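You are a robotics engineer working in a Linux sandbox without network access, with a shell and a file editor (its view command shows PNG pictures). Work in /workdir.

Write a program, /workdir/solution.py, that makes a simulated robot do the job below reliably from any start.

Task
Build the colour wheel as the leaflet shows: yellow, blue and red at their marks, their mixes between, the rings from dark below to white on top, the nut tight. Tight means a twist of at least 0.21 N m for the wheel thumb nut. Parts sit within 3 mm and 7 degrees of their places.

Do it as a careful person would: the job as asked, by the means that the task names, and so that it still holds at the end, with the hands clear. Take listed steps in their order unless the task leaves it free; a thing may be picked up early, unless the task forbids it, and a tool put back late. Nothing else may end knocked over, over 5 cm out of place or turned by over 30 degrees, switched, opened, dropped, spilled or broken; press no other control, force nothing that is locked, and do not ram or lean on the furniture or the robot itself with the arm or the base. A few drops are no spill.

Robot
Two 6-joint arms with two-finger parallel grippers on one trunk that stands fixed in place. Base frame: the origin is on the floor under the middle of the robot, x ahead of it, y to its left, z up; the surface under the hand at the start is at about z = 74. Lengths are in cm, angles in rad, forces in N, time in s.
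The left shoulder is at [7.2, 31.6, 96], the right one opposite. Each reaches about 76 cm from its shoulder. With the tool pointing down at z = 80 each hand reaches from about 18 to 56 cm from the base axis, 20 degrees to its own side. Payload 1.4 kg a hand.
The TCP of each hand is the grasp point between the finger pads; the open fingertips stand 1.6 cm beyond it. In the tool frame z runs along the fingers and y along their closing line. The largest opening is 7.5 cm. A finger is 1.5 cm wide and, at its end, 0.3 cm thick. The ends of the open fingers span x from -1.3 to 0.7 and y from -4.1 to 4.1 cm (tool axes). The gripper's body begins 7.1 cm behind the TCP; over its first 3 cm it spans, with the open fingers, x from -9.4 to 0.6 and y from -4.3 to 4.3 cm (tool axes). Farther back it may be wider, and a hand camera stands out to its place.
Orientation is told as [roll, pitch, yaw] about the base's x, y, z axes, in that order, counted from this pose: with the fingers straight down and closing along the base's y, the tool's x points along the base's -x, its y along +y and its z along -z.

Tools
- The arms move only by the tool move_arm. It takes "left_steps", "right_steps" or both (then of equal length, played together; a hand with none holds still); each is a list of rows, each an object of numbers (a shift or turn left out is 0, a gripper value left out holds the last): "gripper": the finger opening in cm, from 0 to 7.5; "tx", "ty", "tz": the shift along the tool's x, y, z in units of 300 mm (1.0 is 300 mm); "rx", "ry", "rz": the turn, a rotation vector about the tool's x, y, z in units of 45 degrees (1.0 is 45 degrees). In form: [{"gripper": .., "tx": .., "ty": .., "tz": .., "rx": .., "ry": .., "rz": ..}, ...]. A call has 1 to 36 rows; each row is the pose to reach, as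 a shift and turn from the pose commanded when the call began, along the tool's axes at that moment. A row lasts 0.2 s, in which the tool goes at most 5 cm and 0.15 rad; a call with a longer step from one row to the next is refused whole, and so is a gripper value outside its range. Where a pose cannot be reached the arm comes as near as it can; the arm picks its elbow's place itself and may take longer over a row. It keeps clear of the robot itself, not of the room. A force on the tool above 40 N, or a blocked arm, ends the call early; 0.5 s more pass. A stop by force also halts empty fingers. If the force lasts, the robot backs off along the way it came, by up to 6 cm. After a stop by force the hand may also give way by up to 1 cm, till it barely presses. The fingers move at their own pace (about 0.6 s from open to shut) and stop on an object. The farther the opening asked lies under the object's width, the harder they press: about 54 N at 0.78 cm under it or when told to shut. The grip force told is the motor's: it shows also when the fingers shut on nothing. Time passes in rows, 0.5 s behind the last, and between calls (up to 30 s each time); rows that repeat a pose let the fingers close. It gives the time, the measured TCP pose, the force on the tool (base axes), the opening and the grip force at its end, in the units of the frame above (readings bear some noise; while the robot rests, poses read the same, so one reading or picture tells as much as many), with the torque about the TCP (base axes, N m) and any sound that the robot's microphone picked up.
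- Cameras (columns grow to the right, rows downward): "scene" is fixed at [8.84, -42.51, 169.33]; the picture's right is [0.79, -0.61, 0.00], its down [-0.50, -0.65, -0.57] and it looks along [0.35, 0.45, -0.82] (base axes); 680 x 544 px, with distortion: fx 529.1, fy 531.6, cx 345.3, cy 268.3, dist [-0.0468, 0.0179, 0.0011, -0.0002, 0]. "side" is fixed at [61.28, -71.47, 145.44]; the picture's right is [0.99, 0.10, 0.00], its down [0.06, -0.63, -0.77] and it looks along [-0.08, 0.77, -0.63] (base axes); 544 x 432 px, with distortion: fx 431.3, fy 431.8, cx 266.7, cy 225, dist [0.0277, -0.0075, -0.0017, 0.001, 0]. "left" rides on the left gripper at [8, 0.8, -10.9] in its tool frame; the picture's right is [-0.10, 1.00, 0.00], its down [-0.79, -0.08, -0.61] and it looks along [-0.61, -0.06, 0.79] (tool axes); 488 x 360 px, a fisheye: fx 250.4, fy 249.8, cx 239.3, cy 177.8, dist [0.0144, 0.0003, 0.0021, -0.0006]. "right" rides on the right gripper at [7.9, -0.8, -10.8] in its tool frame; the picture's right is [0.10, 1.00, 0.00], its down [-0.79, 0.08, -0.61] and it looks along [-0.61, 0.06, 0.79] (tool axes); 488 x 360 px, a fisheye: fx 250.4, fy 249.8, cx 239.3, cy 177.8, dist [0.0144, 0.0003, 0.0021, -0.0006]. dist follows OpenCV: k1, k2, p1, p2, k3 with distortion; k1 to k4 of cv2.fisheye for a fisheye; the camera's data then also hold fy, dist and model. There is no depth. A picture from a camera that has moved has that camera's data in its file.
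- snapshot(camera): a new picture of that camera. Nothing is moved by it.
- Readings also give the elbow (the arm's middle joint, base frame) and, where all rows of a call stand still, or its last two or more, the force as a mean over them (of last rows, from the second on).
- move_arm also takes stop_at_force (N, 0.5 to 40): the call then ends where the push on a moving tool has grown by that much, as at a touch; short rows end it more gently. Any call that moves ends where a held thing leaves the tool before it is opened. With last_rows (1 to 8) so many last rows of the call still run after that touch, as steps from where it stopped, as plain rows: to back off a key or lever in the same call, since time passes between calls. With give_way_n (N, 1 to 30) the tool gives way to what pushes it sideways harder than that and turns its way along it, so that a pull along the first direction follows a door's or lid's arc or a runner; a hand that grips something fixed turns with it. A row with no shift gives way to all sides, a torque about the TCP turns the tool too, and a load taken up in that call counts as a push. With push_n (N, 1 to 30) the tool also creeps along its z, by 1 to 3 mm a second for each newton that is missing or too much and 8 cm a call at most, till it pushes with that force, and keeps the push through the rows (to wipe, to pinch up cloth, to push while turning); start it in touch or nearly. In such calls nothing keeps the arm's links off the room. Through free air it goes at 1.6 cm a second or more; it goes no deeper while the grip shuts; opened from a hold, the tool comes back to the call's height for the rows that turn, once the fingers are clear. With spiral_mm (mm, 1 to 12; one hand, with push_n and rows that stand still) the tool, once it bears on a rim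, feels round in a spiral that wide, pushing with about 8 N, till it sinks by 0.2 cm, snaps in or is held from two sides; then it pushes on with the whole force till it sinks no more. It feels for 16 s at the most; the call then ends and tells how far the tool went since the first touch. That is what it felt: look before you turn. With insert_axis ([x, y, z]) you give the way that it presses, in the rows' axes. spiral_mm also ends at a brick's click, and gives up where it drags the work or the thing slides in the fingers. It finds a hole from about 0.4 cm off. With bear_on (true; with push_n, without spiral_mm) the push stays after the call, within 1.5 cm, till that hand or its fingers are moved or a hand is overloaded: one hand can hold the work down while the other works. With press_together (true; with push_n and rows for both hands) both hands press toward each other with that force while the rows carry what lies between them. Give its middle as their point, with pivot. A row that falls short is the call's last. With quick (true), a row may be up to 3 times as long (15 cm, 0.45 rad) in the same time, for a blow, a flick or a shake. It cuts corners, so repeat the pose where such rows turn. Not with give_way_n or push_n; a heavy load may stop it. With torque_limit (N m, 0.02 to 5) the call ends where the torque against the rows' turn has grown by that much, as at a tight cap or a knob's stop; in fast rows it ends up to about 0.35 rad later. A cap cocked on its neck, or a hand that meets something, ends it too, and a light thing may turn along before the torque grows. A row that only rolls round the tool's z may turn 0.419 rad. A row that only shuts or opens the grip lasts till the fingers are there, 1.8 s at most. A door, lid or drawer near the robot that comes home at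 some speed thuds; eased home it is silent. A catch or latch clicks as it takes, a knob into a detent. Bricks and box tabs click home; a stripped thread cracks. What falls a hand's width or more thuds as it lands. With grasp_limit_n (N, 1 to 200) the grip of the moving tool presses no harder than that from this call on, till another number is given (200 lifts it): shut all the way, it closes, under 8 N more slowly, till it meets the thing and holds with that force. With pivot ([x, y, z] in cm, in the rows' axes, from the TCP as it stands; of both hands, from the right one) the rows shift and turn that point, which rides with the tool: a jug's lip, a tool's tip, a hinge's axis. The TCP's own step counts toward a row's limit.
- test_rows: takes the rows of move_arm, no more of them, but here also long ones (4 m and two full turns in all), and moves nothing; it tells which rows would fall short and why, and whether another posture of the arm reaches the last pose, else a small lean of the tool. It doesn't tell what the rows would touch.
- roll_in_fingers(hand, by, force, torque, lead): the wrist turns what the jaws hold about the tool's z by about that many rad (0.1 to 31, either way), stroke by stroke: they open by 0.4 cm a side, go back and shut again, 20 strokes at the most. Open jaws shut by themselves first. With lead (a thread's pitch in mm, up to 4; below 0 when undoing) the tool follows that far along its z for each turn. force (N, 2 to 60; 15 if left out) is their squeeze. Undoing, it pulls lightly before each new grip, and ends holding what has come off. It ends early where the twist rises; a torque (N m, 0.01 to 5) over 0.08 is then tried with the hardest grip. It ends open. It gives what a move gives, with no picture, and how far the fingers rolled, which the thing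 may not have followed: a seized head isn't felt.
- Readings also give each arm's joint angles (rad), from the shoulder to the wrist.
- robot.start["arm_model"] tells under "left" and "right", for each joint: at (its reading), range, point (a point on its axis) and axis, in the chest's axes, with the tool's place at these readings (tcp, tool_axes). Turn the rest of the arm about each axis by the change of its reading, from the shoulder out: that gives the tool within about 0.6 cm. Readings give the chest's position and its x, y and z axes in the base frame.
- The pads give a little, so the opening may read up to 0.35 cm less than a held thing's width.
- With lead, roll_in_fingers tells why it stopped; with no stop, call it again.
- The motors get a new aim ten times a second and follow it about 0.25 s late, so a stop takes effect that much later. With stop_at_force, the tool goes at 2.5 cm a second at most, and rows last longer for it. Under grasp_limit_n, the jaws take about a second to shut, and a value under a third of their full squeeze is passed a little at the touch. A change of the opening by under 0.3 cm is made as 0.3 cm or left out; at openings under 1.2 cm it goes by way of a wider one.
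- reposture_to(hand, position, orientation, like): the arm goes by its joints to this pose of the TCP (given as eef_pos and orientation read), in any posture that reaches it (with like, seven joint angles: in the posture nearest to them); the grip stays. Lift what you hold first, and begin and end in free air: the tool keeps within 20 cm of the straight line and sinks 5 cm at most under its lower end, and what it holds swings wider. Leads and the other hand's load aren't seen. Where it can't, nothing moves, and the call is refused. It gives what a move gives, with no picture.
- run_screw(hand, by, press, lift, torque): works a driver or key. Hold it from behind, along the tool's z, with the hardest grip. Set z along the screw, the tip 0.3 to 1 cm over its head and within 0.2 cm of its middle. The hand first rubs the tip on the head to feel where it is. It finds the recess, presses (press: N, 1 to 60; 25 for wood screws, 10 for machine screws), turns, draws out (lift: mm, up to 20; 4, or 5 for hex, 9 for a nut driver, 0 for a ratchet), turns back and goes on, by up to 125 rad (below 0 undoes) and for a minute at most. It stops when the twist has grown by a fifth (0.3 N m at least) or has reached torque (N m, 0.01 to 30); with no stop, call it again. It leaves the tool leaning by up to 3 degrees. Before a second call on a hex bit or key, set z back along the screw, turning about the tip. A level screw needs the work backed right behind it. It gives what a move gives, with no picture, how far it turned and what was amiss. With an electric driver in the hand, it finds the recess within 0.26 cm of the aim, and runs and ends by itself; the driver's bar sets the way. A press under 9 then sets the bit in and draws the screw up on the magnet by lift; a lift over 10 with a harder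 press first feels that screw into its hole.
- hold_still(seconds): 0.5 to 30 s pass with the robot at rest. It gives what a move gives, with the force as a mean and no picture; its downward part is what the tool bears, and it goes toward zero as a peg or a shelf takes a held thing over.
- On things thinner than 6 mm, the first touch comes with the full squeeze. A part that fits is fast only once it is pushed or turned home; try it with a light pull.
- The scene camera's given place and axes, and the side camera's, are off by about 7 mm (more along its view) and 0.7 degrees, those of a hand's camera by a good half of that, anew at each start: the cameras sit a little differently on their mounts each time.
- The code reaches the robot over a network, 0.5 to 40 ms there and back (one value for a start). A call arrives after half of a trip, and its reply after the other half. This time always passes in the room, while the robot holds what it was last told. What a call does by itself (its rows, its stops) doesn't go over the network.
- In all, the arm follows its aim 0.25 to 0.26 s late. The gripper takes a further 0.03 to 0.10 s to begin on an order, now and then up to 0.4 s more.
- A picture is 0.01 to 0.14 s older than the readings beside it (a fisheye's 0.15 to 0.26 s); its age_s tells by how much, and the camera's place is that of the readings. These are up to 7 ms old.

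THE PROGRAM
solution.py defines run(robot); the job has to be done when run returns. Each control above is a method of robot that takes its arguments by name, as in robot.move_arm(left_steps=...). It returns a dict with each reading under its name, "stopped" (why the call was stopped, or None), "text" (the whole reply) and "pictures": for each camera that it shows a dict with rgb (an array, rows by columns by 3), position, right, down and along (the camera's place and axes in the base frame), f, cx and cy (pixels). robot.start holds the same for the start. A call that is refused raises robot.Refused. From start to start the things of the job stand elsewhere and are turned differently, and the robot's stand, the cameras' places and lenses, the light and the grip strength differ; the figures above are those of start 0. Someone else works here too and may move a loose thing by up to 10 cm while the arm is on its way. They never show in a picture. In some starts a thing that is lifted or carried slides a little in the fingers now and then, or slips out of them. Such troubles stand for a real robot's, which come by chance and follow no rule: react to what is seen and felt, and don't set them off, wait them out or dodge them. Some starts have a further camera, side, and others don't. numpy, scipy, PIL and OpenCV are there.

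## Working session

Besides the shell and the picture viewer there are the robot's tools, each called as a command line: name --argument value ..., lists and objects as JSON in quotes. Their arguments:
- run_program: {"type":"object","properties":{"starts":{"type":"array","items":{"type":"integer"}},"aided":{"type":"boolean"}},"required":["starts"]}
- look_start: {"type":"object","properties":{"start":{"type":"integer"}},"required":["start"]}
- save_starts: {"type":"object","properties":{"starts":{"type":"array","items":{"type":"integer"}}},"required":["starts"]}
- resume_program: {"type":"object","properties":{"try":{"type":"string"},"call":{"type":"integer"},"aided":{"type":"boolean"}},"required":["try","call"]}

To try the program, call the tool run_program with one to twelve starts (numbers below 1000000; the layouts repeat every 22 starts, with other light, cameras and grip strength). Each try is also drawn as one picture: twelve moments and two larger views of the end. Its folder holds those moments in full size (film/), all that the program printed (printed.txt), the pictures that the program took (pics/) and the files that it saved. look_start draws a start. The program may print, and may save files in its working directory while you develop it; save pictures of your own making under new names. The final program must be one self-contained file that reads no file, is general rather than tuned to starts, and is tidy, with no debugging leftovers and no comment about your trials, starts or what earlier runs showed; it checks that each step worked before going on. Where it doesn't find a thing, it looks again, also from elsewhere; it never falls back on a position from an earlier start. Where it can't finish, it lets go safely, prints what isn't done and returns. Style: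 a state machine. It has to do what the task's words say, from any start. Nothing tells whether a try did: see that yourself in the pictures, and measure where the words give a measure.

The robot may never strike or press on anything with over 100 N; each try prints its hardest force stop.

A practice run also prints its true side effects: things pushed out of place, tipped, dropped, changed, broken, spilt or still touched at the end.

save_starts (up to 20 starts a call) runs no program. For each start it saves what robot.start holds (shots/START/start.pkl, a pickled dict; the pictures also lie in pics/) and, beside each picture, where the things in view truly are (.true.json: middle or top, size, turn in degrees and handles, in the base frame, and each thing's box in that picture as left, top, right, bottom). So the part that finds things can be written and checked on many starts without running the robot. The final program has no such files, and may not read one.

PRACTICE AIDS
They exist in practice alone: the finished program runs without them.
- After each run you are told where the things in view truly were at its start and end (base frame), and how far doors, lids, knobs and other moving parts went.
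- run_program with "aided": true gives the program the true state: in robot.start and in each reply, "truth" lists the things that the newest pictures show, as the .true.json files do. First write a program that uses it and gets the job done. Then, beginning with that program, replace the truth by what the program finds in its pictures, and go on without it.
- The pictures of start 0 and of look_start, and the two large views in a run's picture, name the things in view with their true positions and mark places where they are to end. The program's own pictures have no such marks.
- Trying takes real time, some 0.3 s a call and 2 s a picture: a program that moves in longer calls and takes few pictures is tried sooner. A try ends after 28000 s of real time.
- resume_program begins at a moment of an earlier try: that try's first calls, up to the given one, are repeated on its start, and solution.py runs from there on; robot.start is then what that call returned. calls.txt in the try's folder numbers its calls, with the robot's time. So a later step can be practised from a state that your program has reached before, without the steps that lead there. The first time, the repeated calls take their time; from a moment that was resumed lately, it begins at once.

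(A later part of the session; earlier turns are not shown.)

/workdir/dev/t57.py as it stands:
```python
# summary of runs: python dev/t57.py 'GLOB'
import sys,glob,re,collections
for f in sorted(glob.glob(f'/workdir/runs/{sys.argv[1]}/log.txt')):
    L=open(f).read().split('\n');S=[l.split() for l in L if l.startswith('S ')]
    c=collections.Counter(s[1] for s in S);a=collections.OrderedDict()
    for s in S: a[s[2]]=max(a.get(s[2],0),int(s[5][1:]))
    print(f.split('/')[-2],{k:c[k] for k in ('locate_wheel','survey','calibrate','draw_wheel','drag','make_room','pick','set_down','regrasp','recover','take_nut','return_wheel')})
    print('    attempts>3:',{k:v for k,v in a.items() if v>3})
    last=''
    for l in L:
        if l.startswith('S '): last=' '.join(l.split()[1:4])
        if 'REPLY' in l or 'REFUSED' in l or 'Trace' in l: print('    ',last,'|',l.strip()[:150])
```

run_program --starts '[110,111,112,113,114,115,116,117,118,119,120,121]'

```text
start 110: the program ran to its end; ended at 2133 s after 849 calls; force stops 0; side effects: none; picture: runs/048_start110/film.png
truly, at the start (base frame, cm): wheel base middle [54.0, 16.0, 80.8], turned -90.0 degrees; yellow colour block middle [54.2, 51.3, 76.1], turned 60.0 degrees; lime colour block middle [45.1, -10.4, 76.1], turned -123.0 degrees; green colour block middle [44.3, 36.1, 76.1], turned -56.0 degrees; teal colour block middle [34.7, -8.3, 74.9], turned -139.0 degrees; blue colour block middle [35.8, 33.6, 74.9], turned 66.0 degrees; indigo colour block middle [46.8, -31.4, 74.9], turned 123.0 degrees; violet colour block middle [62.5, 34.2, 76.1], turned -42.0 degrees; magenta colour block middle [70.1, -5.7, 76.1], turned -76.0 degrees; red colour block middle [49.7, -1.9, 76.1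], turned 168.0 degrees; vermilion colour block middle [72.4, 49.9, 75.8], turned 81.0 degrees; orange colour block middle [66.8, -25.0, 76.1], turned 55.0 degrees; amber colour block middle [37.5, 56.7, 75.5], turned -34.0 degrees; black tone ring middle [62.0, -4.0, 76.0], turned -90.0 degrees; umber tone ring middle [53.0, 36.0, 76.0], turned -90.0 degrees; ochre tone ring middle [54.1, -18.8, 76.0], turned -171.0 degrees
truly, at the end (base frame, cm): wheel base middle [53.5, 16.1, 80.8], turned -89.0 degrees; yellow colour block middle [62.4, 16.2, 77.9], turned -89.0 degrees; lime colour block middle [60.7, 12.1, 77.9], turned -119.0 degrees; green colour block middle [57.9, 8.8, 77.9], turned -149.0 degrees; teal colour block middle [53.7, 7.9, 77.9], turned -179.0 degrees; blue colour block middle [49.3, 8.3, 77.9], turned 152.0 degrees; indigo colour block middle [46.6, 11.9, 77.9], turned 121.0 degrees; violet colour block middle [45.0, 15.9, 77.9], turned 92.0 degrees; magenta colour block middle [46.4, 20.0, 77.9], turned 61.0 degrees; red colour block middle [49.0, 23.6, 77.9], turned 31.0 degrees; vermilion colour block middle [53.4, 24.2, 77.9], turned 2.0 degrees; orange colour block middle [57.6, 23.5, 77.9], turned -29.0 degrees; amber colour block middle [60.5, 20.3, 77.9], turned -58.0 degrees; black tone ring middle [53.5, 16.1, 77.8], turned -72.0 degrees; umber tone ring middle [53.5, 16.1, 79.4], turned -106.0 degrees; ochre tone ring middle [53.6, 16.1, 81.0], turned -141.0 degrees

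start 111: the program ran to its end; ended at 1923 s after 786 calls; force stops 0; side effects: none; picture: runs/048_start111/film.png
truly, at the start (base frame, cm): wheel base middle [54.0, 1.0, 80.8], turned -90.0 degrees; yellow colour block middle [53.5, 29.6, 76.1], turned -130.0 degrees; lime colour block middle [45.1, -30.2, 76.1], turned 57.0 degrees; green colour block middle [38.3, 18.7, 75.8], turned 171.0 degrees; teal colour block middle [52.9, -19.0, 76.1], turned -99.0 degrees; blue colour block middle [48.6, 43.6, 76.1], turned 93.0 degrees; indigo colour block middle [39.6, -44.8, 74.9], turned 72.0 degrees; violet colour block middle [66.6, 21.7, 76.1], turned -47.0 degrees; magenta colour block middle [69.7, -42.9, 75.9], turned -124.0 degrees; red colour block middle [38.7, -17.2, 75.8], turned -164.0 degrees; vermilion colour block middle [67.5, 32.5, 76.1], turned -86.0 degrees; orange colour block middle [60.7, -25.9, 76.1], turned -94.0 degrees; amber colour block middle [36.9, 30.0, 75.5], turned -47.0 degrees; black tone ring middle [62.0, -19.0, 76.0], turned -90.0 degrees; umber tone ring middle [53.0, 21.0, 76.0], turned -90.0 degrees; ochre tone ring middle [51.9, -45.3, 74.8], turned 55.0 degrees
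truly, at the end (base frame, cm): wheel base middle [54.1, 0.8, 80.8], turned -82.0 degrees; yellow colour block middle [62.9, 2.1, 77.9], turned -81.0 degrees; lime colour block middle [61.7, -2.2, 77.9], turned -112.0 degrees; green colour block middle [59.4, -5.9, 77.9], turned -141.0 degrees; teal colour block middle [55.3, -7.3, 77.9], turned -172.0 degrees; blue colour block middle [50.8, -7.3, 77.9], turned 158.0 degrees; indigo colour block middle [47.7, -4.2, 77.9], turned 128.0 degrees; violet colour block middle [45.7, -0.4, 77.9], turned 98.0 degrees; magenta colour block middle [46.6, 3.9, 77.9], turned 68.0 degrees; red colour block middle [48.7, 7.8, 77.9], turned 39.0 degrees; vermilion colour block middle [53.0, 8.9, 77.9], turned 8.0 degrees; orange colour block middle [57.4, 8.7, 77.9], turned -22.0 degrees; amber colour block middle [60.6, 5.9, 77.9], turned -51.0 degrees; black tone ring middle [54.1, 0.8, 77.8], turned -64.0 degrees; umber tone ring middle [54.2, 0.8, 79.4], turned -109.0 degrees; ochre tone ring middle [54.2, 0.8, 81.0], turned 152.0 degrees

start 112: the program ran to its end; ended at 1907 s after 794 calls; force stops 0; side effects: none; picture: runs/048_start112/film.png
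truly, at the start (base frame, cm): wheel base middle [54.4, -2.4, 80.8], turned -90.0 degrees; yellow colour block middle [34.9, 22.5, 74.9], turned 46.0 degrees; lime colour block middle [53.7, -47.7, 75.5], turned -22.0 degrees; green colour block middle [44.6, 17.8, 76.1], turned -56.0 degrees; teal colour block middle [45.5, -26.4, 76.1], turned -14.0 degrees; blue colour block middle [41.0, 38.4, 76.1], turned -156.0 degrees; indigo colour block middle [37.5, -37.8, 75.5], turned -121.0 degrees; violet colour block middle [69.0, 17.8, 76.1], turned 97.0 degrees; magenta colour block middle [70.7, -27.2, 76.1], turned 150.0 degrees; red colour block middle [36.2, -25.1, 74.9], turned 108.0 degrees; vermilion colour block middle [61.7, 43.4, 75.4], turned 127.0 degrees; orange colour block middle [72.3, -37.5, 76.0], turned -54.0 degrees; amber colour block middle [35.5, 29.7, 74.9], turned -1.0 degrees; black tone ring middle [62.4, -22.4, 76.0], turned -90.0 degrees; umber tone ring middle [53.3, 17.6, 76.0], turned -90.0 degrees; ochre tone ring middle [53.6, -38.6, 76.0], turned 0.0 degrees
truly, at the end (base frame, cm): wheel base middle [53.9, -2.5, 80.8], turned -91.0 degrees; yellow colour block middle [62.8, -2.7, 77.9], turned -91.0 degrees; lime colour block middle [60.9, -6.8, 77.9], turned -121.0 degrees; green colour block middle [58.0, -10.0, 77.9], turned -152.0 degrees; teal colour block middle [53.7, -10.7, 77.9], turned 178.0 degrees; blue colour block middle [49.3, -10.1, 77.9], turned 149.0 degrees; indigo colour block middle [46.7, -6.4, 77.9], turned 118.0 degrees; violet colour block middle [45.4, -2.3, 77.9], turned 89.0 degrees; magenta colour block middle [47.0, 1.7, 77.9], turned 58.0 degrees; red colour block middle [49.7, 5.2, 77.9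], turned 29.0 degrees; vermilion colour block middle [54.1, 5.6, 77.9], turned -1.0 degrees; orange colour block middle [58.3, 4.7, 77.9], turned -31.0 degrees; amber colour block middle [61.1, 1.4, 77.9], turned -61.0 degrees; black tone ring middle [53.9, -2.5, 77.8], turned -69.0 degrees; umber tone ring middle [53.9, -2.5, 79.4], turned -104.0 degrees; ochre tone ring middle [53.9, -2.5, 81.0], turned 51.0 degrees

start 113: the program ran to its end; ended at 1934 s after 789 calls; force stops 0; side effects: none; picture: runs/048_start113/film.png
truly, at the start (base frame, cm): wheel base middle [54.0, 6.0, 80.8], turned -90.0 degrees; yellow colour block middle [53.5, 34.6, 76.1], turned -130.0 degrees; lime colour block middle [43.9, -32.0, 76.1], turned -93.0 degrees; green colour block middle [42.5, 25.6, 76.1], turned -134.0 degrees; teal colour block middle [52.9, -14.0, 76.1], turned -99.0 degrees; blue colour block middle [53.6, 44.3, 76.1], turned -62.0 degrees; indigo colour block middle [41.1, -39.9, 75.4], turned -34.0 degrees; violet colour block middle [72.9, 39.0, 75.7], turned 41.0 degrees; magenta colour block middle [60.9, -38.1, 75.7], turned 179.0 degrees; red colour block middle [35.0, -18.7, 74.9], turned 117.0 degrees; vermilion colour block middle [72.5, 21.9, 75.8], turned -127.0 degrees; orange colour block middle [70.3, -28.1, 76.1], turned -176.0 degrees; amber colour block middle [45.0, 47.5, 76.1], turned -125.0 degrees; black tone ring middle [62.0, -14.0, 76.0], turned -90.0 degrees; umber tone ring middle [53.0, 26.0, 76.0], turned -90.0 degrees; ochre tone ring middle [54.7, -30.2, 76.0], turned -74.0 degrees
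truly, at the end (base frame, cm): wheel base middle [53.0, 5.9, 80.8], turned -84.0 degrees; yellow colour block middle [61.8, 6.9, 77.9], turned -84.0 degrees; lime colour block middle [60.4, 2.6, 77.9], turned -114.0 degrees; green colour block middle [58.0, -1.0, 77.9], turned -144.0 degrees; teal colour block middle [53.9, -2.2, 77.9], turned -174.0 degrees; blue colour block middle [49.4, -2.2, 77.9], turned 156.0 degrees; indigo colour block middle [46.4, 1.1, 77.9], turned 126.0 degrees; violet colour block middle [44.5, 4.9, 77.9], turned 96.0 degrees; magenta colour block middle [45.5, 9.1, 77.9], turned 66.0 degrees; red colour block middle [47.7, 13.0, 77.9], turned 36.0 degrees; vermilion colour block middle [52.1, 14.0, 77.9], turned 7.0 degrees; orange colour block middle [56.3, 13.7, 77.9], turned -23.0 degrees; amber colour block middle [59.5, 10.7, 77.9], turned -53.0 degrees; black tone ring middle [52.9, 5.9, 77.8], turned -60.0 degrees; umber tone ring middle [53.0, 5.9, 79.4], turned -110.0 degrees; ochre tone ring middle [53.0, 5.9, 81.0], turned -24.0 degrees

start 114: the program ran to its end; ended at 1792 s after 749 calls; force stops 0; side effects: none; picture: runs/048_start114/film.png
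truly, at the start (base frame, cm): wheel base middle [54.4, 5.6, 80.8], turned -90.0 degrees; yellow colour block middle [54.1, 34.2, 76.1], turned -130.0 degrees; lime colour block middle [39.9, -36.4, 76.1], turned 135.0 degrees; green colour block middle [37.5, 28.5, 75.5], turned -118.0 degrees; teal colour block middle [53.3, -14.4, 76.1], turned -99.0 degrees; blue colour block middle [53.2, 47.3, 76.1], turned 24.0 degrees; indigo colour block middle [35.3, -27.4, 74.9], turned 66.0 degrees; violet colour block middle [62.8, 25.6, 76.1], turned -68.0 degrees; magenta colour block middle [69.7, -35.2, 76.1], turned -21.0 degrees; red colour block middle [41.2, -13.9, 76.1], turned -81.0 degrees; vermilion colour block middle [66.6, 36.6, 76.1], turned 77.0 degrees; orange colour block middle [64.5, -26.8, 76.1], turned -136.0 degrees; amber colour block middle [34.6, 42.6, 74.9], turned -109.0 degrees; black tone ring middle [62.1, -13.5, 76.0], turned 23.0 degrees; umber tone ring middle [53.5, 25.6, 76.0], turned -90.0 degrees; ochre tone ring middle [52.5, -36.4, 76.0], turned 42.0 degrees
truly, at the end (base frame, cm): wheel base middle [53.9, 5.4, 80.8], turned -88.0 degrees; yellow colour block middle [62.7, 5.7, 77.9], turned -88.0 degrees; lime colour block middle [61.1, 1.6, 77.9], turned -118.0 degrees; green colour block middle [58.4, -1.8, 77.9], turned -147.0 degrees; teal colour block middle [54.2, -2.8, 77.9], turned -178.0 degrees; blue colour block middle [49.8, -2.5, 77.9], turned 152.0 degrees; indigo colour block middle [47.0, 1.0, 77.9], turned 122.0 degrees; violet colour block middle [45.4, 5.0, 77.9], turned 93.0 degrees; magenta colour block middle [46.7, 9.2, 77.9], turned 62.0 degrees; red colour block middle [49.2, 12.8, 77.9], turned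 33.0 degrees; vermilion colour block middle [53.6, 13.5, 77.9], turned 3.0 degrees; orange colour block middle [57.8, 12.9, 77.9], turned -28.0 degrees; amber colour block middle [60.7, 9.7, 77.9], turned -57.0 degrees; black tone ring middle [53.9, 5.4, 77.8], turned 56.0 degrees; umber tone ring middle [53.9, 5.4, 79.4], turned -111.0 degrees; ochre tone ring middle [53.9, 5.4, 81.0], turned 91.0 degrees

start 115: the program ran to its end; ended at 2070 s after 842 calls; force stops 0; side effects: none; picture: runs/048_start115/film.png
truly, at the start (base frame, cm): wheel base middle [54.0, 6.0, 80.8], turned -90.0 degrees; yellow colour block middle [53.5, 34.6, 76.1], turned -130.0 degrees; lime colour block middle [43.6, -38.0, 75.8], turned -127.0 degrees; green colour block middle [39.6, 27.5, 76.1], turned -105.0 degrees; teal colour block middle [47.9, -12.1, 76.1], turned 71.0 degrees; blue colour block middle [52.6, 45.4, 76.1], turned -5.0 degrees; indigo colour block middle [35.2, -30.8, 74.9], turned -139.0 degrees; violet colour block middle [72.2, 40.8, 75.9], turned -155.0 degrees; magenta colour block middle [69.4, -18.4, 76.1], turned 74.0 degrees; red colour block middle [34.3, -19.9, 74.9], turned -114.0 degrees; vermilion colour block middle [70.7, 23.2, 76.1], turned 101.0 degrees; orange colour block middle [68.1, -28.2, 76.1], turned -152.0 degrees; amber colour block middle [43.1, 50.0, 75.7], turned -100.0 degrees; black tone ring middle [62.0, -14.0, 76.0], turned -90.0 degrees; umber tone ring middle [53.0, 26.0, 76.0], turned -90.0 degrees; ochre tone ring middle [52.3, -34.4, 76.0], turned 171.0 degrees
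truly, at the end (base frame, cm): wheel base middle [54.2, 6.2, 80.8], turned -81.0 degrees; yellow colour block middle [62.9, 7.6, 77.9], turned -81.0 degrees; lime colour block middle [61.8, 3.3, 77.9], turned -111.0 degrees; green colour block middle [59.5, -0.4, 77.9], turned -141.0 degrees; teal colour block middle [55.5, -1.9, 77.9], turned -170.0 degrees; blue colour block middle [51.0, -2.1, 77.9], turned 160.0 degrees; indigo colour block middle [47.8, 1.0, 77.9], turned 128.0 degrees; violet colour block middle [45.8, 4.8, 77.9], turned 98.0 degrees; magenta colour block middle [46.6, 9.1, 77.9], turned 68.0 degrees; red colour block middle [48.6, 13.1, 77.9], turned 40.0 degrees; vermilion colour block middle [52.9, 14.2, 77.9], turned 9.0 degrees; orange colour block middle [57.2, 14.1, 77.9], turned -21.0 degrees; amber colour block middle [60.5, 11.3, 77.9], turned -51.0 degrees; black tone ring middle [54.2, 6.2, 77.8], turned -48.0 degrees; umber tone ring middle [54.2, 6.2, 79.4], turned -104.0 degrees; ochre tone ring middle [54.2, 6.2, 81.0], turned -138.0 degrees

start 116: the program ran to its end; ended at 2057 s after 827 calls; force stops 0; side effects: none; picture: runs/048_start116/film.png
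truly, at the start (base frame, cm): wheel base middle [54.0, 6.0, 80.8], turned -90.0 degrees; yellow colour block middle [36.3, 23.1, 74.9], turned 83.0 degrees; lime colour block middle [46.3, -30.9, 76.1], turned 5.0 degrees; green colour block middle [44.3, 26.1, 76.1], turned -56.0 degrees; teal colour block middle [54.3, -12.1, 76.1], turned 96.0 degrees; blue colour block middle [54.1, 38.1, 76.1], turned -171.0 degrees; indigo colour block middle [43.7, -40.6, 74.9], turned -15.0 degrees; violet colour block middle [72.7, 42.9, 75.8], turned -176.0 degrees; magenta colour block middle [60.9, -39.2, 75.6], turned -141.0 degrees; red colour block middle [35.8, -19.6, 74.9], turned 58.0 degrees; vermilion colour block middle [72.4, 35.2, 75.8], turned -113.0 degrees; orange colour block middle [72.6, -15.5, 75.8], turned 70.0 degrees; amber colour block middle [39.9, 41.4, 76.1], turned -168.0 degrees; black tone ring middle [62.0, -14.0, 76.0], turned -90.0 degrees; umber tone ring middle [53.0, 26.0, 76.0], turned -90.0 degrees; ochre tone ring middle [53.3, -34.4, 76.0], turned -75.0 degrees
truly, at the end (base frame, cm): wheel base middle [53.9, 6.2, 80.8], turned -88.0 degrees; yellow colour block middle [62.7, 6.5, 77.9], turned -88.0 degrees; lime colour block middle [61.2, 2.4, 77.9], turned -118.0 degrees; green colour block middle [58.5, -1.0, 77.9], turned -147.0 degrees; teal colour block middle [54.3, -2.0, 77.9], turned -178.0 degrees; blue colour block middle [49.8, -1.7, 77.9], turned 153.0 degrees; indigo colour block middle [47.0, 1.8, 77.9], turned 122.0 degrees; violet colour block middle [45.4, 5.8, 77.9], turned 92.0 degrees; magenta colour block middle [46.7, 9.9, 77.9], turned 62.0 degrees; red colour block middle [49.2, 13.6, 77.9], turned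 33.0 degrees; vermilion colour block middle [53.6, 14.3, 77.9], turned 3.0 degrees; orange colour block middle [57.8, 13.7, 77.9], turned -27.0 degrees; amber colour block middle [60.8, 10.5, 77.9], turned -58.0 degrees; black tone ring middle [53.9, 6.2, 77.8], turned -60.0 degrees; umber tone ring middle [54.0, 6.2, 79.4], turned -115.0 degrees; ochre tone ring middle [54.0, 6.2, 81.0], turned -26.0 degrees

start 117: the program ran to its end; ended at 1922 s after 789 calls; force stops 0; side effects: none; picture: runs/048_start117/film.png
truly, at the start (base frame, cm): wheel base middle [54.0, 1.0, 80.8], turned -90.0 degrees; yellow colour block middle [53.5, 29.6, 76.1], turned -130.0 degrees; lime colour block middle [45.6, -39.9, 76.1], turned 133.0 degrees; green colour block middle [35.8, 42.7, 74.9], turned 42.0 degrees; teal colour block middle [35.3, -20.3, 74.9], turned -112.0 degrees; blue colour block middle [53.6, 39.3, 76.1], turned -62.0 degrees; indigo colour block middle [44.0, -28.0, 76.1], turned -105.0 degrees; violet colour block middle [72.0, 38.4, 76.0], turned -146.0 degrees; magenta colour block middle [62.3, -40.9, 76.1], turned -99.0 degrees; red colour block middle [50.6, -18.5, 76.1], turned 105.0 degrees; vermilion colour block middle [67.9, 22.4, 76.1], turned -142.0 degrees; orange colour block middle [71.2, -40.8, 76.1], turned 27.0 degrees; amber colour block middle [43.9, 44.9, 75.9], turned 42.0 degrees; black tone ring middle [63.9, -19.0, 76.0], turned -89.0 degrees; umber tone ring middle [53.0, 21.0, 76.0], turned -90.0 degrees; ochre tone ring middle [53.0, -37.0, 76.0], turned -90.0 degrees
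truly, at the end (base frame, cm): wheel base middle [53.7, 1.0, 80.8], turned -92.0 degrees; yellow colour block middle [62.5, 0.7, 77.9], turned -92.0 degrees; lime colour block middle [60.6, -3.3, 77.9], turned -122.0 degrees; green colour block middle [57.7, -6.5, 77.9], turned -152.0 degrees; teal colour block middle [53.4, -7.2, 77.9], turned 178.0 degrees; blue colour block middle [49.0, -6.5, 77.9], turned 149.0 degrees; indigo colour block middle [46.5, -2.9, 77.9], turned 118.0 degrees; violet colour block middle [45.1, 1.2, 77.9], turned 88.0 degrees; magenta colour block middle [46.7, 5.3, 77.9], turned 58.0 degrees; red colour block middle [49.5, 8.7, 77.9], turned 29.0 degrees; vermilion colour block middle [53.9, 9.1, 77.9], turned -2.0 degrees; orange colour block middle [58.1, 8.2, 77.9], turned -31.0 degrees; amber colour block middle [60.8, 4.8, 77.9], turned -61.0 degrees; black tone ring middle [53.6, 1.0, 77.8], turned -58.0 degrees; umber tone ring middle [53.7, 1.0, 79.4], turned -108.0 degrees; ochre tone ring middle [53.7, 1.0, 81.0], turned -38.0 degrees

start 118: the program ran to its end; ended at 1883 s after 766 calls; force stops 0; side effects: none; picture: runs/048_start118/film.png
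truly, at the start (base frame, cm): wheel base middle [54.0, 6.0, 80.8], turned -90.0 degrees; yellow colour block middle [44.3, 49.9, 75.9], turned 146.0 degrees; lime colour block middle [42.7, -25.5, 76.1], turned 118.0 degrees; green colour block middle [36.9, 39.3, 75.4], turned -2.0 degrees; teal colour block middle [53.0, -14.0, 76.1], turned -99.0 degrees; blue colour block middle [35.1, 31.4, 74.9], turned -117.0 degrees; indigo colour block middle [34.8, -25.6, 74.9], turned -156.0 degrees; violet colour block middle [72.6, 26.3, 75.8], turned -33.0 degrees; magenta colour block middle [69.1, -19.6, 76.1], turned 169.0 degrees; red colour block middle [44.6, -13.8, 76.1], turned -74.0 degrees; vermilion colour block middle [57.1, 37.7, 76.1], turned 14.0 degrees; orange colour block middle [70.4, -31.1, 76.1], turned 108.0 degrees; amber colour block middle [53.4, 51.4, 74.9], turned 80.0 degrees; black tone ring middle [62.0, -14.0, 76.0], turned -90.0 degrees; umber tone ring middle [53.0, 26.0, 76.0], turned -90.0 degrees; ochre tone ring middle [53.7, -35.0, 76.0], turned 143.0 degrees
truly, at the end (base frame, cm): wheel base middle [53.9, 6.2, 80.8], turned -87.0 degrees; yellow colour block middle [62.7, 6.7, 77.9], turned -86.0 degrees; lime colour block middle [61.1, 2.6, 77.9], turned -117.0 degrees; green colour block middle [58.5, -0.9, 77.9], turned -146.0 degrees; teal colour block middle [54.3, -2.0, 77.9], turned -176.0 degrees; blue colour block middle [49.9, -1.7, 77.9], turned 154.0 degrees; indigo colour block middle [47.0, 1.7, 77.9], turned 123.0 degrees; violet colour block middle [45.4, 5.7, 77.9], turned 93.0 degrees; magenta colour block middle [46.6, 9.8, 77.9], turned 64.0 degrees; red colour block middle [49.0, 13.6, 77.9], turned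 34.0 degrees; vermilion colour block middle [53.4, 14.3, 77.9], turned 4.0 degrees; orange colour block middle [57.7, 13.8, 77.9], turned -26.0 degrees; amber colour block middle [60.7, 10.7, 77.9], turned -56.0 degrees; black tone ring middle [53.9, 6.3, 77.8], turned -57.0 degrees; umber tone ring middle [53.9, 6.2, 79.4], turned -111.0 degrees; ochre tone ring middle [53.9, 6.2, 81.0], turned -166.0 degrees

start 119: the program ran to its end; ended at 2069 s after 844 calls; force stops 0; side effects: none; picture: runs/048_start119/film.png
truly, at the start (base frame, cm): wheel base middle [54.0, 11.0, 80.8], turned -90.0 degrees; yellow colour block middle [35.2, 30.5, 74.9], turned 74.0 degrees; lime colour block middle [44.8, -32.0, 76.1], turned -16.0 degrees; green colour block middle [36.1, 42.1, 74.9], turned 23.0 degrees; teal colour block middle [33.9, -10.0, 74.9], turned -142.0 degrees; blue colour block middle [51.8, 41.4, 76.1], turned -89.0 degrees; indigo colour block middle [35.7, -18.4, 74.9], turned 117.0 degrees; violet colour block middle [61.7, 40.4, 76.1], turned -25.0 degrees; magenta colour block middle [70.5, -20.2, 76.1], turned -84.0 degrees; red colour block middle [43.9, -10.6, 76.1], turned -166.0 degrees; vermilion colour block middle [71.2, 43.5, 76.1], turned -101.0 degrees; orange colour block middle [68.4, -27.5, 76.1], turned 89.0 degrees; amber colour block middle [40.8, 53.3, 76.1], turned -156.0 degrees; black tone ring middle [62.0, -9.0, 76.0], turned -90.0 degrees; umber tone ring middle [53.0, 31.0, 76.0], turned -90.0 degrees; ochre tone ring middle [51.7, -31.8, 76.0], turned 177.0 degrees
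truly, at the end (base frame, cm): wheel base middle [53.4, 11.2, 80.8], turned -89.0 degrees; yellow colour block middle [62.3, 11.3, 77.9], turned -89.0 degrees; lime colour block middle [60.5, 7.2, 77.9], turned -119.0 degrees; green colour block middle [57.7, 3.9, 77.9], turned -149.0 degrees; teal colour block middle [53.5, 3.1, 77.9], turned -180.0 degrees; blue colour block middle [49.1, 3.5, 77.9], turned 151.0 degrees; indigo colour block middle [46.4, 7.1, 77.9], turned 121.0 degrees; violet colour block middle [44.9, 11.1, 77.9], turned 91.0 degrees; magenta colour block middle [46.3, 15.2, 77.9], turned 61.0 degrees; red colour block middle [48.9, 18.8, 77.9], turned 31.0 degrees; vermilion colour block middle [53.3, 19.4, 77.9], turned 1.0 degrees; orange colour block middle [57.6, 18.6, 77.9], turned -30.0 degrees; amber colour block middle [60.4, 15.4, 77.9], turned -59.0 degrees; black tone ring middle [53.4, 11.3, 77.8], turned -69.0 degrees; umber tone ring middle [53.4, 11.2, 79.4], turned -127.0 degrees; ochre tone ring middle [53.5, 11.2, 81.0], turned -141.0 degrees

start 120: the program ran to its end; ended at 2437 s after 982 calls; force stops 0; side effects: none; picture: runs/048_start120/film.png
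truly, at the start (base frame, cm): wheel base middle [54.0, 1.0, 80.8], turned -90.0 degrees; yellow colour block middle [53.5, 29.6, 76.1], turned -130.0 degrees; lime colour block middle [41.0, -35.1, 76.1], turned 23.0 degrees; green colour block middle [35.3, 26.2, 74.9], turned -10.0 degrees; teal colour block middle [49.9, -18.1, 76.1], turned 179.0 degrees; blue colour block middle [42.2, 45.5, 75.6], turned -104.0 degrees; indigo colour block middle [38.6, -44.3, 75.4], turned -79.0 degrees; violet colour block middle [67.0, 20.6, 76.1], turned -142.0 degrees; magenta colour block middle [64.2, -26.6, 76.1], turned 155.0 degrees; red colour block middle [35.2, -22.1, 74.9], turned -123.0 degrees; vermilion colour block middle [68.9, 46.6, 75.5], turned -128.0 degrees; orange colour block middle [70.2, -36.2, 76.1], turned -61.0 degrees; amber colour block middle [35.2, 36.7, 74.9], turned 87.0 degrees; black tone ring middle [62.0, -19.0, 76.0], turned -90.0 degrees; umber tone ring middle [53.0, 21.0, 76.0], turned -90.0 degrees; ochre tone ring middle [53.6, -41.7, 76.0], turned -66.0 degrees
truly, at the end (base frame, cm): wheel base middle [53.9, 1.2, 80.8], turned -93.0 degrees; yellow colour block middle [62.7, 0.7, 77.9], turned -93.0 degrees; lime colour block middle [60.7, -3.2, 77.9], turned -124.0 degrees; green colour block middle [57.8, -6.4, 77.9], turned -153.0 degrees; teal colour block middle [53.5, -6.9, 77.9], turned 177.0 degrees; blue colour block middle [49.1, -6.2, 77.9], turned 149.0 degrees; indigo colour block middle [46.6, -2.5, 77.9], turned 118.0 degrees; violet colour block middle [45.4, 1.6, 77.9], turned 87.0 degrees; magenta colour block middle [47.0, 5.6, 77.9], turned 57.0 degrees; red colour block middle [49.8, 9.1, 77.9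], turned 28.0 degrees; vermilion colour block middle [54.3, 9.3, 77.9], turned -3.0 degrees; orange colour block middle [58.5, 8.4, 77.9], turned -33.0 degrees; amber colour block middle [61.1, 4.9, 77.9], turned -63.0 degrees; black tone ring middle [53.8, 1.2, 77.8], turned -61.0 degrees; umber tone ring middle [53.9, 1.2, 79.4], turned -112.0 degrees; ochre tone ring middle [53.8, 1.2, 81.0], turned -15.0 degrees

start 121: the program ran to its end; ended at 1934 s after 782 calls; force stops 0; side effects: none; picture: runs/048_start121/film.png
truly, at the start (base frame, cm): wheel base middle [54.0, 6.0, 80.8], turned -90.0 degrees; yellow colour block middle [52.2, 40.0, 76.1], turned 148.0 degrees; lime colour block middle [36.3, -31.7, 74.9], turned 136.0 degrees; green colour block middle [34.7, 34.8, 74.9], turned 172.0 degrees; teal colour block middle [53.3, -16.8, 76.1], turned 122.0 degrees; blue colour block middle [54.0, 49.8, 75.9], turned 92.0 degrees; indigo colour block middle [46.1, -31.6, 76.1], turned -136.0 degrees; violet colour block middle [71.1, 21.5, 76.1], turned -84.0 degrees; magenta colour block middle [69.8, -19.8, 76.1], turned -158.0 degrees; red colour block middle [44.0, -11.8, 76.1], turned 17.0 degrees; vermilion colour block middle [60.1, 51.7, 75.4], turned 91.0 degrees; orange colour block middle [60.8, -33.4, 76.1], turned -69.0 degrees; amber colour block middle [45.6, 50.5, 75.7], turned 78.0 degrees; black tone ring middle [62.8, -14.7, 76.0], turned 173.0 degrees; umber tone ring middle [53.0, 26.0, 76.0], turned -90.0 degrees; ochre tone ring middle [53.0, -32.0, 76.0], turned -90.0 degrees
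truly, at the end (base frame, cm): wheel base middle [53.7, 6.0, 80.8], turned -85.0 degrees; yellow colour block middle [62.6, 6.7, 77.9], turned -85.0 degrees; lime colour block middle [61.1, 2.5, 77.9], turned -116.0 degrees; green colour block middle [58.6, -1.0, 77.9], turned -145.0 degrees; teal colour block middle [54.4, -2.2, 77.9], turned -175.0 degrees; blue colour block middle [50.0, -2.0, 77.9], turned 155.0 degrees; indigo colour block middle [47.1, 1.3, 77.9], turned 124.0 degrees; violet colour block middle [45.3, 5.3, 77.9], turned 94.0 degrees; magenta colour block middle [46.3, 9.4, 77.9], turned 65.0 degrees; red colour block middle [48.7, 13.2, 77.9], turned 35.0 degrees; vermilion colour block middle [53.0, 14.1, 77.9], turned 5.0 degrees; orange colour block middle [57.3, 13.7, 77.9], turned -25.0 degrees; amber colour block middle [60.4, 10.6, 77.9], turned -55.0 degrees; black tone ring middle [53.7, 6.0, 77.8], turned -151.0 degrees; umber tone ring middle [53.8, 6.0, 79.4], turned -108.0 degrees; ochre tone ring middle [53.8, 6.0, 81.0], turned -42.0 degrees
```

```bash
cd /workdir; python dev/t57.py '048_*'; python dev/ends.py '048_*'; cat dev/ends.py
```

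```text
048_start110 {'locate_wheel': 1, 'survey': 3, 'calibrate': 2, 'draw_wheel': 1, 'drag': 4, 'make_room': 0, 'pick': 24, 'set_down': 6, 'regrasp': 0, 'recover': 5, 'take_nut': 1, 'return_wheel': 4}
    attempts>3: {'None': 8, 'red': 4, 'vermilion': 6}
     set_down vermilion c364 | REPLY move_arm stopped in row 13 (left hand): the held thing left the tool; the commanded pose is now the measured one []
     return_wheel None c801 | REPLY move_arm stopped in row 11 (left hand): the arm was blocked (hand on something outside); the commanded pose is now the measured one []
     return_wheel None c811 | REPLY move_arm stopped in row 11 (left hand): the arm was blocked (hand on something outside); the commanded pose is now the measured one []
     return_wheel None c822 | REPLY move_arm stopped in row 11 (left hand): the arm was blocked (hand on something outside); the commanded pose is now the measured one []
048_start111 {'locate_wheel': 1, 'survey': 2, 'calibrate': 2, 'draw_wheel': 1, 'drag': 2, 'make_room': 0, 'pick': 24, 'set_down': 6, 'regrasp': 0, 'recover': 3, 'take_nut': 1, 'return_wheel': 2}
    attempts>3: {'None': 5, 'magenta': 4}
     return_wheel None c759 | REPLY move_arm stopped in row 13 (left hand): the arm was blocked (hand on something outside); the commanded pose is now the measured one []
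     return_wheel None c771 | REPLY move_arm stopped in row 12 (left hand): the arm was blocked (hand on something outside); the commanded pose is now the measured one []
048_start112 {'locate_wheel': 1, 'survey': 2, 'calibrate': 2, 'draw_wheel': 1, 'drag': 2, 'make_room': 0, 'pick': 26, 'set_down': 7, 'regrasp': 0, 'recover': 1, 'take_nut': 1, 'return_wheel': 1}
    attempts>3: {}
048_start113 {'locate_wheel': 1, 'survey': 2, 'calibrate': 2, 'draw_wheel': 1, 'drag': 2, 'make_room': 0, 'pick': 24, 'set_down': 6, 'regrasp': 0, 'recover': 2, 'take_nut': 1, 'return_wheel': 1}
    attempts>3: {}
     return_wheel None c771 | REPLY move_arm stopped in row 13 (left hand): the arm was blocked (hand on something outside); the commanded pose is now the measured one []
048_start114 {'locate_wheel': 1, 'survey': 2, 'calibrate': 2, 'draw_wheel': 1, 'drag': 0, 'make_room': 0, 'pick': 23, 'set_down': 5, 'regrasp': 0, 'recover': 1, 'take_nut': 1, 'return_wheel': 1}
    attempts>3: {}
048_start115 {'locate_wheel': 1, 'survey': 2, 'calibrate': 2, 'draw_wheel': 1, 'drag': 2, 'make_room': 0, 'pick': 26, 'set_down': 8, 'regrasp': 0, 'recover': 1, 'take_nut': 1, 'return_wheel': 1}
    attempts>3: {'violet': 4}
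048_start116 {'locate_wheel': 1, 'survey': 2, 'calibrate': 2, 'draw_wheel': 1, 'drag': 3, 'make_room': 0, 'pick': 25, 'set_down': 6, 'regrasp': 0, 'recover': 1, 'take_nut': 1, 'return_wheel': 1}
    attempts>3: {'orange': 4}
048_start117 {'locate_wheel': 1, 'survey': 2, 'calibrate': 2, 'draw_wheel': 1, 'drag': 3, 'make_room': 0, 'pick': 24, 'set_down': 5, 'regrasp': 0, 'recover': 2, 'take_nut': 1, 'return_wheel': 2}
    attempts>3: {'None': 4}
     return_wheel None c759 | REPLY move_arm stopped in row 9 (right hand): the arm was blocked (hand on something outside); the commanded pose is now the measured one []
048_start118 {'locate_wheel': 1, 'survey': 2, 'calibrate': 2, 'draw_wheel': 1, 'drag': 1, 'make_room': 0, 'pick': 22, 'set_down': 3, 'regrasp': 0, 'recover': 1, 'take_nut': 1, 'return_wheel': 1}
    attempts>3: {'violet': 4}
048_start119 {'locate_wheel': 1, 'survey': 3, 'calibrate': 2, 'draw_wheel': 1, 'drag': 3, 'make_room': 0, 'pick': 26, 'set_down': 7, 'regrasp': 0, 'recover': 3, 'take_nut': 1, 'return_wheel': 2}
    attempts>3: {'None': 4, 'violet': 6}
     fit_block violet c205 | REPLY move_arm stopped in row 9 (left hand): the held thing left the tool; the commanded pose is now the measured one ['heard: thud']
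     return_wheel None c814 | REPLY move_arm stopped in row 11 (left hand): the arm was blocked (hand on something outside); the commanded pose is now the measured one []
048_start120 {'locate_wheel': 1, 'survey': 2, 'calibrate': 2, 'draw_wheel': 1, 'drag': 3, 'make_room': 0, 'pick': 27, 'set_down': 9, 'regrasp': 2, 'recover': 1, 'take_nut': 1, 'return_wheel': 1}
    attempts>3: {'red': 4, 'teal': 5, 'vermilion': 4}
048_start121 {'locate_wheel': 1, 'survey': 2, 'calibrate': 2, 'draw_wheel': 1, 'drag': 2, 'make_room': 0, 'pick': 23, 'set_down': 5, 'regrasp': 0, 'recover': 3, 'take_nut': 1, 'return_wheel': 2}
    attempts>3: {'None': 5}
     return_wheel None c755 | REPLY move_arm stopped in row 10 (left hand): the arm was blocked (hand on something outside); the commanded pose is now the measured one []
     return_wheel None c767 | REPLY move_arm stopped in row 11 (left hand): the arm was blocked (hand on something outside); the commanded pose is now the measured one []
# end frames of runs, cropped about the wheel: python dev/ends.py 'GLOB'
import sys,glob,cv2,numpy as np
tiles=[]
for d in sorted(glob.glob(f'/workdir/runs/{sys.argv[1]}')):
    im=cv2.imread(sorted(glob.glob(d+'/film/*.png'))[-1])
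    hsv=cv2.cvtColor(im,cv2.COLOR_BGR2HSV).astype(int)
    m=((hsv[...,0]>45)&(hsv[...,0]<165)&(hsv[...,1]>110)&(hsv[...,2]>50)).astype(np.float32)
    m=cv2.GaussianBlur(m,(0,0),22);y,x=np.unravel_index(m.argmax(),m.shape)
    r=85;p=cv2.copyMakeBorder(im,r,r,r,r,cv2.BORDER_CONSTANT)[y:y+2*r,x:x+2*r]
    p=cv2.resize(p,(480,480),interpolation=cv2.INTER_CUBIC);cv2.putText(p,d.split('/')[-1],(5,20),0,0.6,(255,255,255),2);tiles.append(p)
while len(tiles)%3: tiles.append(tiles[0]*0)
cv2.imwrite('/workdir/v/ends.png',np.vstack([np.hstack(tiles[i:i+3]) for i in range(0,len(tiles),3)]))
```

View /workdir/v/ends.png

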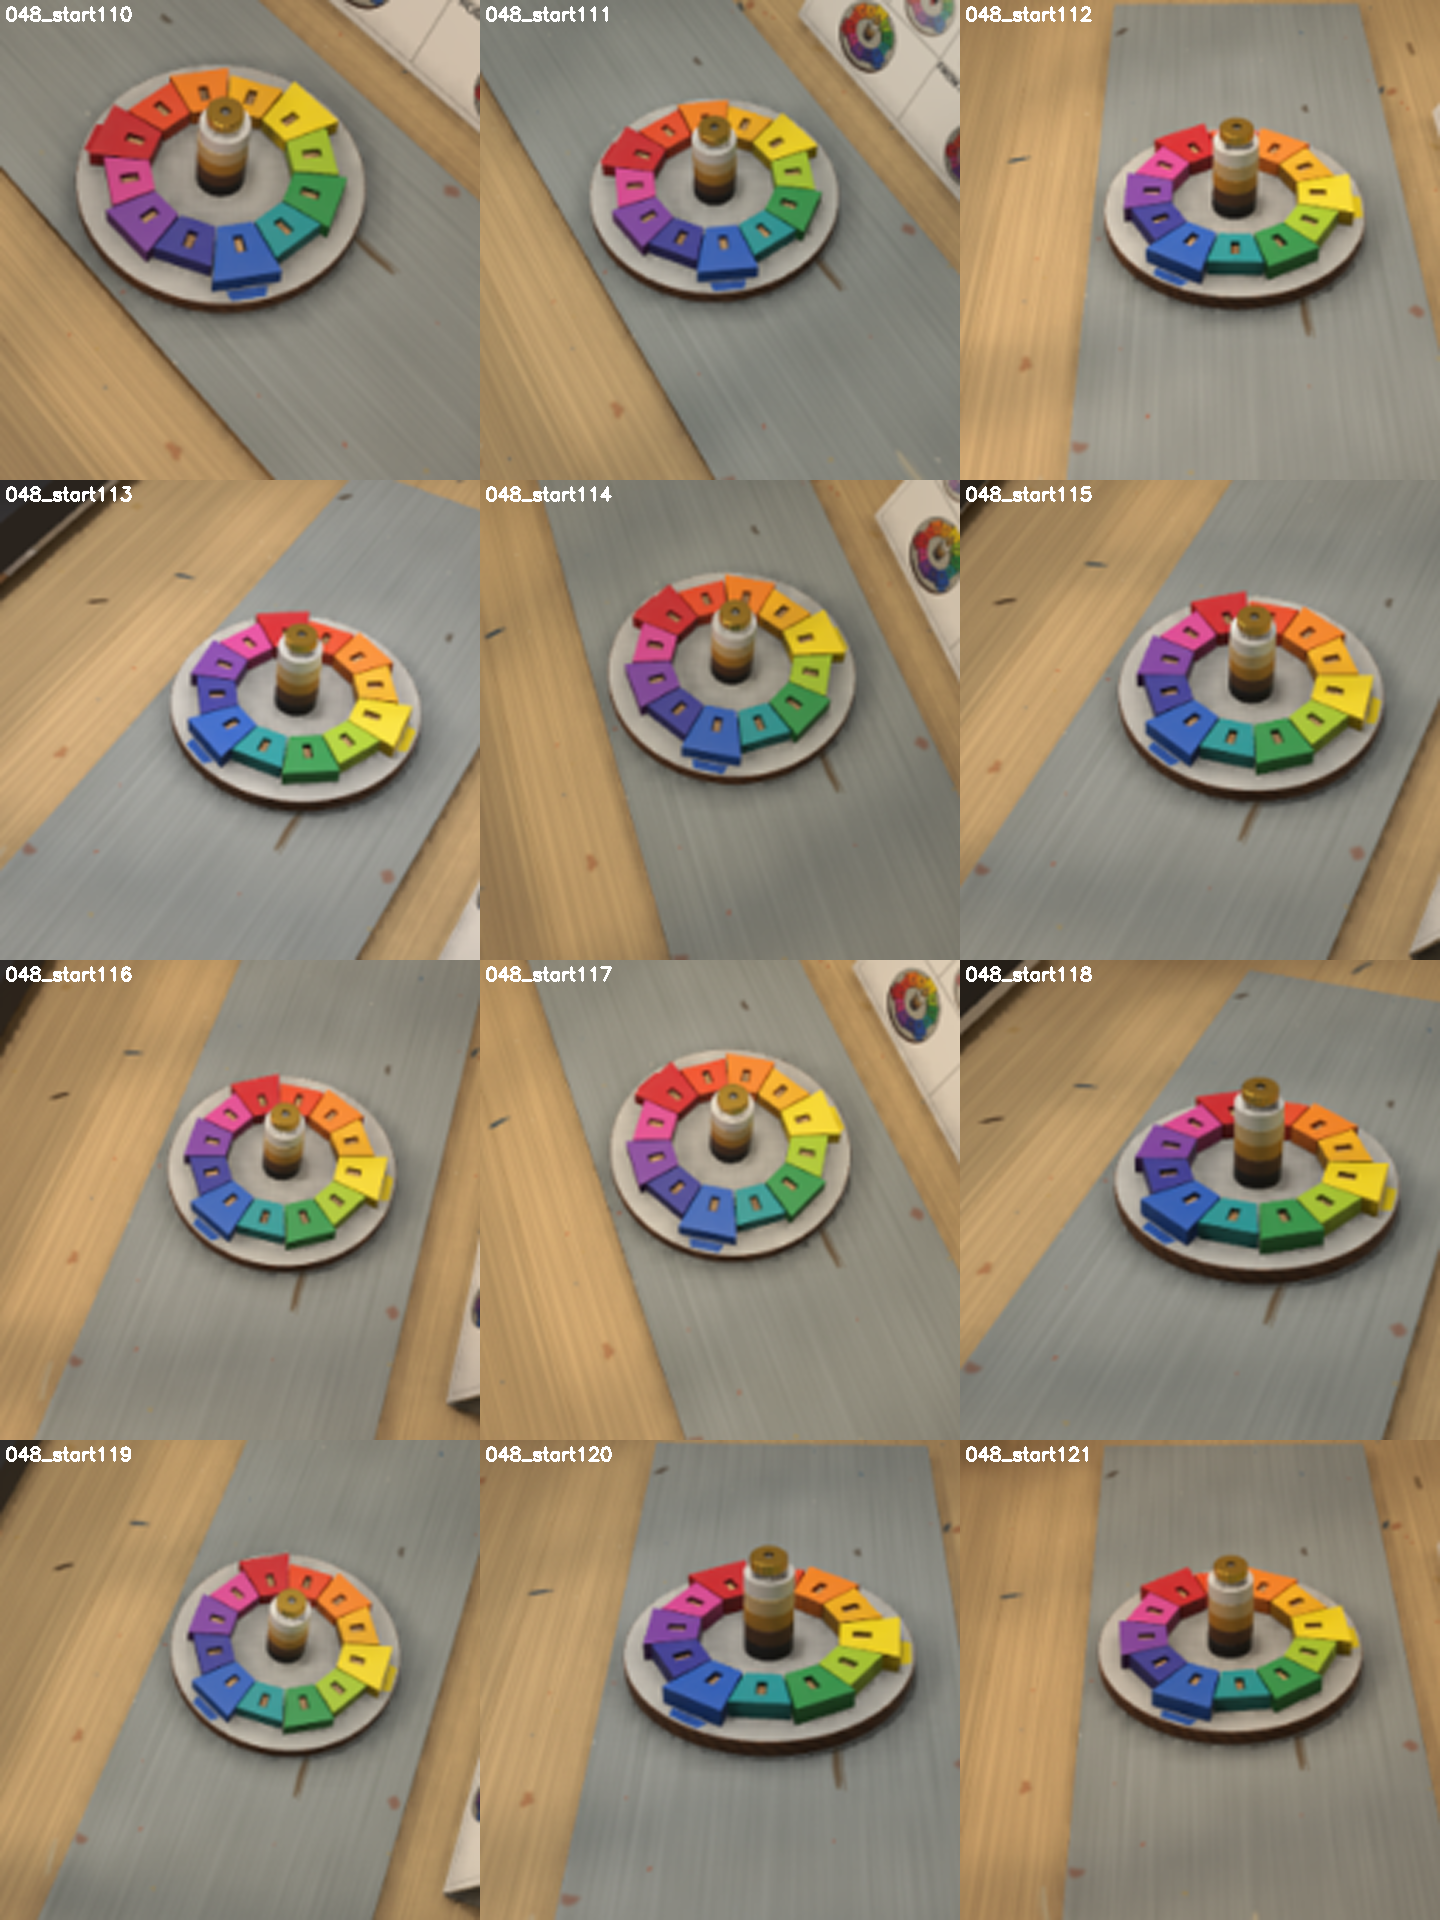

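```bash
cd /workdir; for s in 110 111 112 113 114 115 116 117 118 119 120 121; do echo "== $s"; cat runs/048_start$s/printed.txt | head -5; done; cat dev/t64.py; cat dev/t67.py; python dev/t67.py '048_*' return_wheel
```

```text
== 110
== 111
== 112
== 113
== 114
== 115
== 116
== 117
== 118
== 119
== 120
== 121
import sys,pickle,glob,numpy as np
exec(''.join(open(f).read() for f in sorted(glob.glob('/workdir/src/p[0-9]*.py'))))
np.set_printoptions(precision=2,suppress=True,linewidth=200)
for run in sys.argv[1:]:
    d=pickle.load(open(f'/workdir/runs/{run}/rec.pkl','rb'))
    print(run)
    cm=[c for c in d['cmd'] if c['force'] is not None and np.allclose(c['force'],[0,0,-1])]
    last=None
    for c in cm[-26:]:
        h=c['hand'];T=forward(h,c['q']);r=c['reply']
        if last is None or c['call']!=last+1: T0=forward(h,c['q0']);print('--')
        last=c['call']
        print(c['call'],h[0],'turn%6.1f'%(-offset(T,T0)[5]/DEG),'pos',offset(T,T0)[:3],'tq',np.array(r[h+'_torque']),'F',np.array(r[h+'_ft_force']),'aim-q',(c['aim']-c['q'])/DEG,'op',r[h+'_opening'])
exec(open('/workdir/dev/base.py').read())
for run in sorted(glob.glob('/workdir/runs/'+sys.argv[1])):
    D=pickle.load(open(run+'/rec.pkl','rb'))
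    st=[(int(l.split()[3][1:]),l.split()[1]) for l in open(run+'/log.txt') if l.startswith('S ')]; out=[]
    prev=None
    for c in D['cmd']:
        name=[n for k,n in st if k<c['call']]
        name=name[-1] if name else ''
        h=c['hand'];r=c['reply'];p=np.array(r[h+'_eef_pos'])
        if name in sys.argv[2:] and c['force'] is not None:
            out.append(f"{h[0]} d{(p-prev)[0]:.1f},{(p-prev)[2]:.1f} F{-r[h+'_ft_force'][0]:.0f},{-r[h+'_ft_force'][2]:.0f}")
        prev=p
    print(run.split('/')[-1],' | '.join(out[:8]))
048_start110 l d0.5,0.2 F12,4 | l d2.2,-0.1 F1,-3 | l d0.5,0.2 F13,5 | l d1.4,-0.1 F2,-4 | l d0.4,0.1 F12,4 | l d1.6,-0.1 F2,-2 | l d0.4,0.2 F12,3 | l d1.0,0.0 F17,2
048_start111 l d2.5,0.1 F6,9 | l d0.1,-0.0 F14,3 | l d2.3,-0.1 F1,-4 | l d0.5,0.2 F13,5 | l d2.0,0.0 F16,4 | l d2.7,-0.1 F-0,-1
048_start112 r d2.2,0.2 F7,10 | r d1.5,0.0 F11,6 | r d1.8,0.1 F12,6 | r d1.9,0.0 F12,6 | r d2.1,0.0 F12,6 | r d0.6,0.0 F12,6
048_start113 l d0.6,0.1 F12,4 | l d3.4,0.1 F9,7 | l d1.0,-0.0 F13,3 | l d1.9,0.0 F16,2 | l d1.9,-0.1 F1,-4
048_start114 l d1.5,0.1 F9,8 | l d2.3,0.0 F10,6 | l d2.1,0.0 F10,6 | l d1.6,0.0 F12,5 | l d1.9,0.0 F14,4 | l d0.8,0.0 F14,3
048_start115 l d0.5,-0.0 F13,6 | l d3.8,0.1 F8,8 | l d0.6,0.1 F11,5 | l d1.5,0.0 F14,3 | l d3.8,0.1 F10,5
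048_start116 l d1.6,0.2 F9,8 | l d2.2,0.1 F8,7 | l d2.0,0.0 F9,6 | l d1.5,0.1 F13,4 | l d2.6,0.0 F10,6
048_start117 r d2.1,0.2 F8,8 | r d1.9,-0.2 F-0,-1 | r d0.7,0.2 F12,6 | r d1.6,0.0 F14,4 | r d2.1,0.0 F14,4 | r d1.9,0.0 F15,4
048_start118 l d2.0,0.3 F8,8 | l d0.4,0.1 F14,2 | l d3.2,0.0 F10,5 | l d0.8,0.1 F14,3 | l d3.1,0.0 F12,5
048_start119 l d1.2,0.2 F10,7 | l d1.4,0.0 F13,4 | l d1.7,-0.1 F1,-4 | l d0.4,0.1 F12,6 | l d2.3,0.1 F10,6 | l d1.4,0.0 F15,3 | l d1.9,0.0 F14,4
048_start120 r d2.4,0.2 F7,7 | r d0.2,-0.1 F14,2 | r d2.5,0.0 F14,3 | r d1.8,0.0 F15,2 | r d2.2,0.0 F16,2
048_start121 l d2.1,0.2 F9,1 | l d1.9,0.0 F11,-0 | l d1.5,-0.2 F1,-2 | l d0.6,0.2 F14,5 | l d2.1,0.0 F14,3 | l d1.4,-0.2 F1,-3
```

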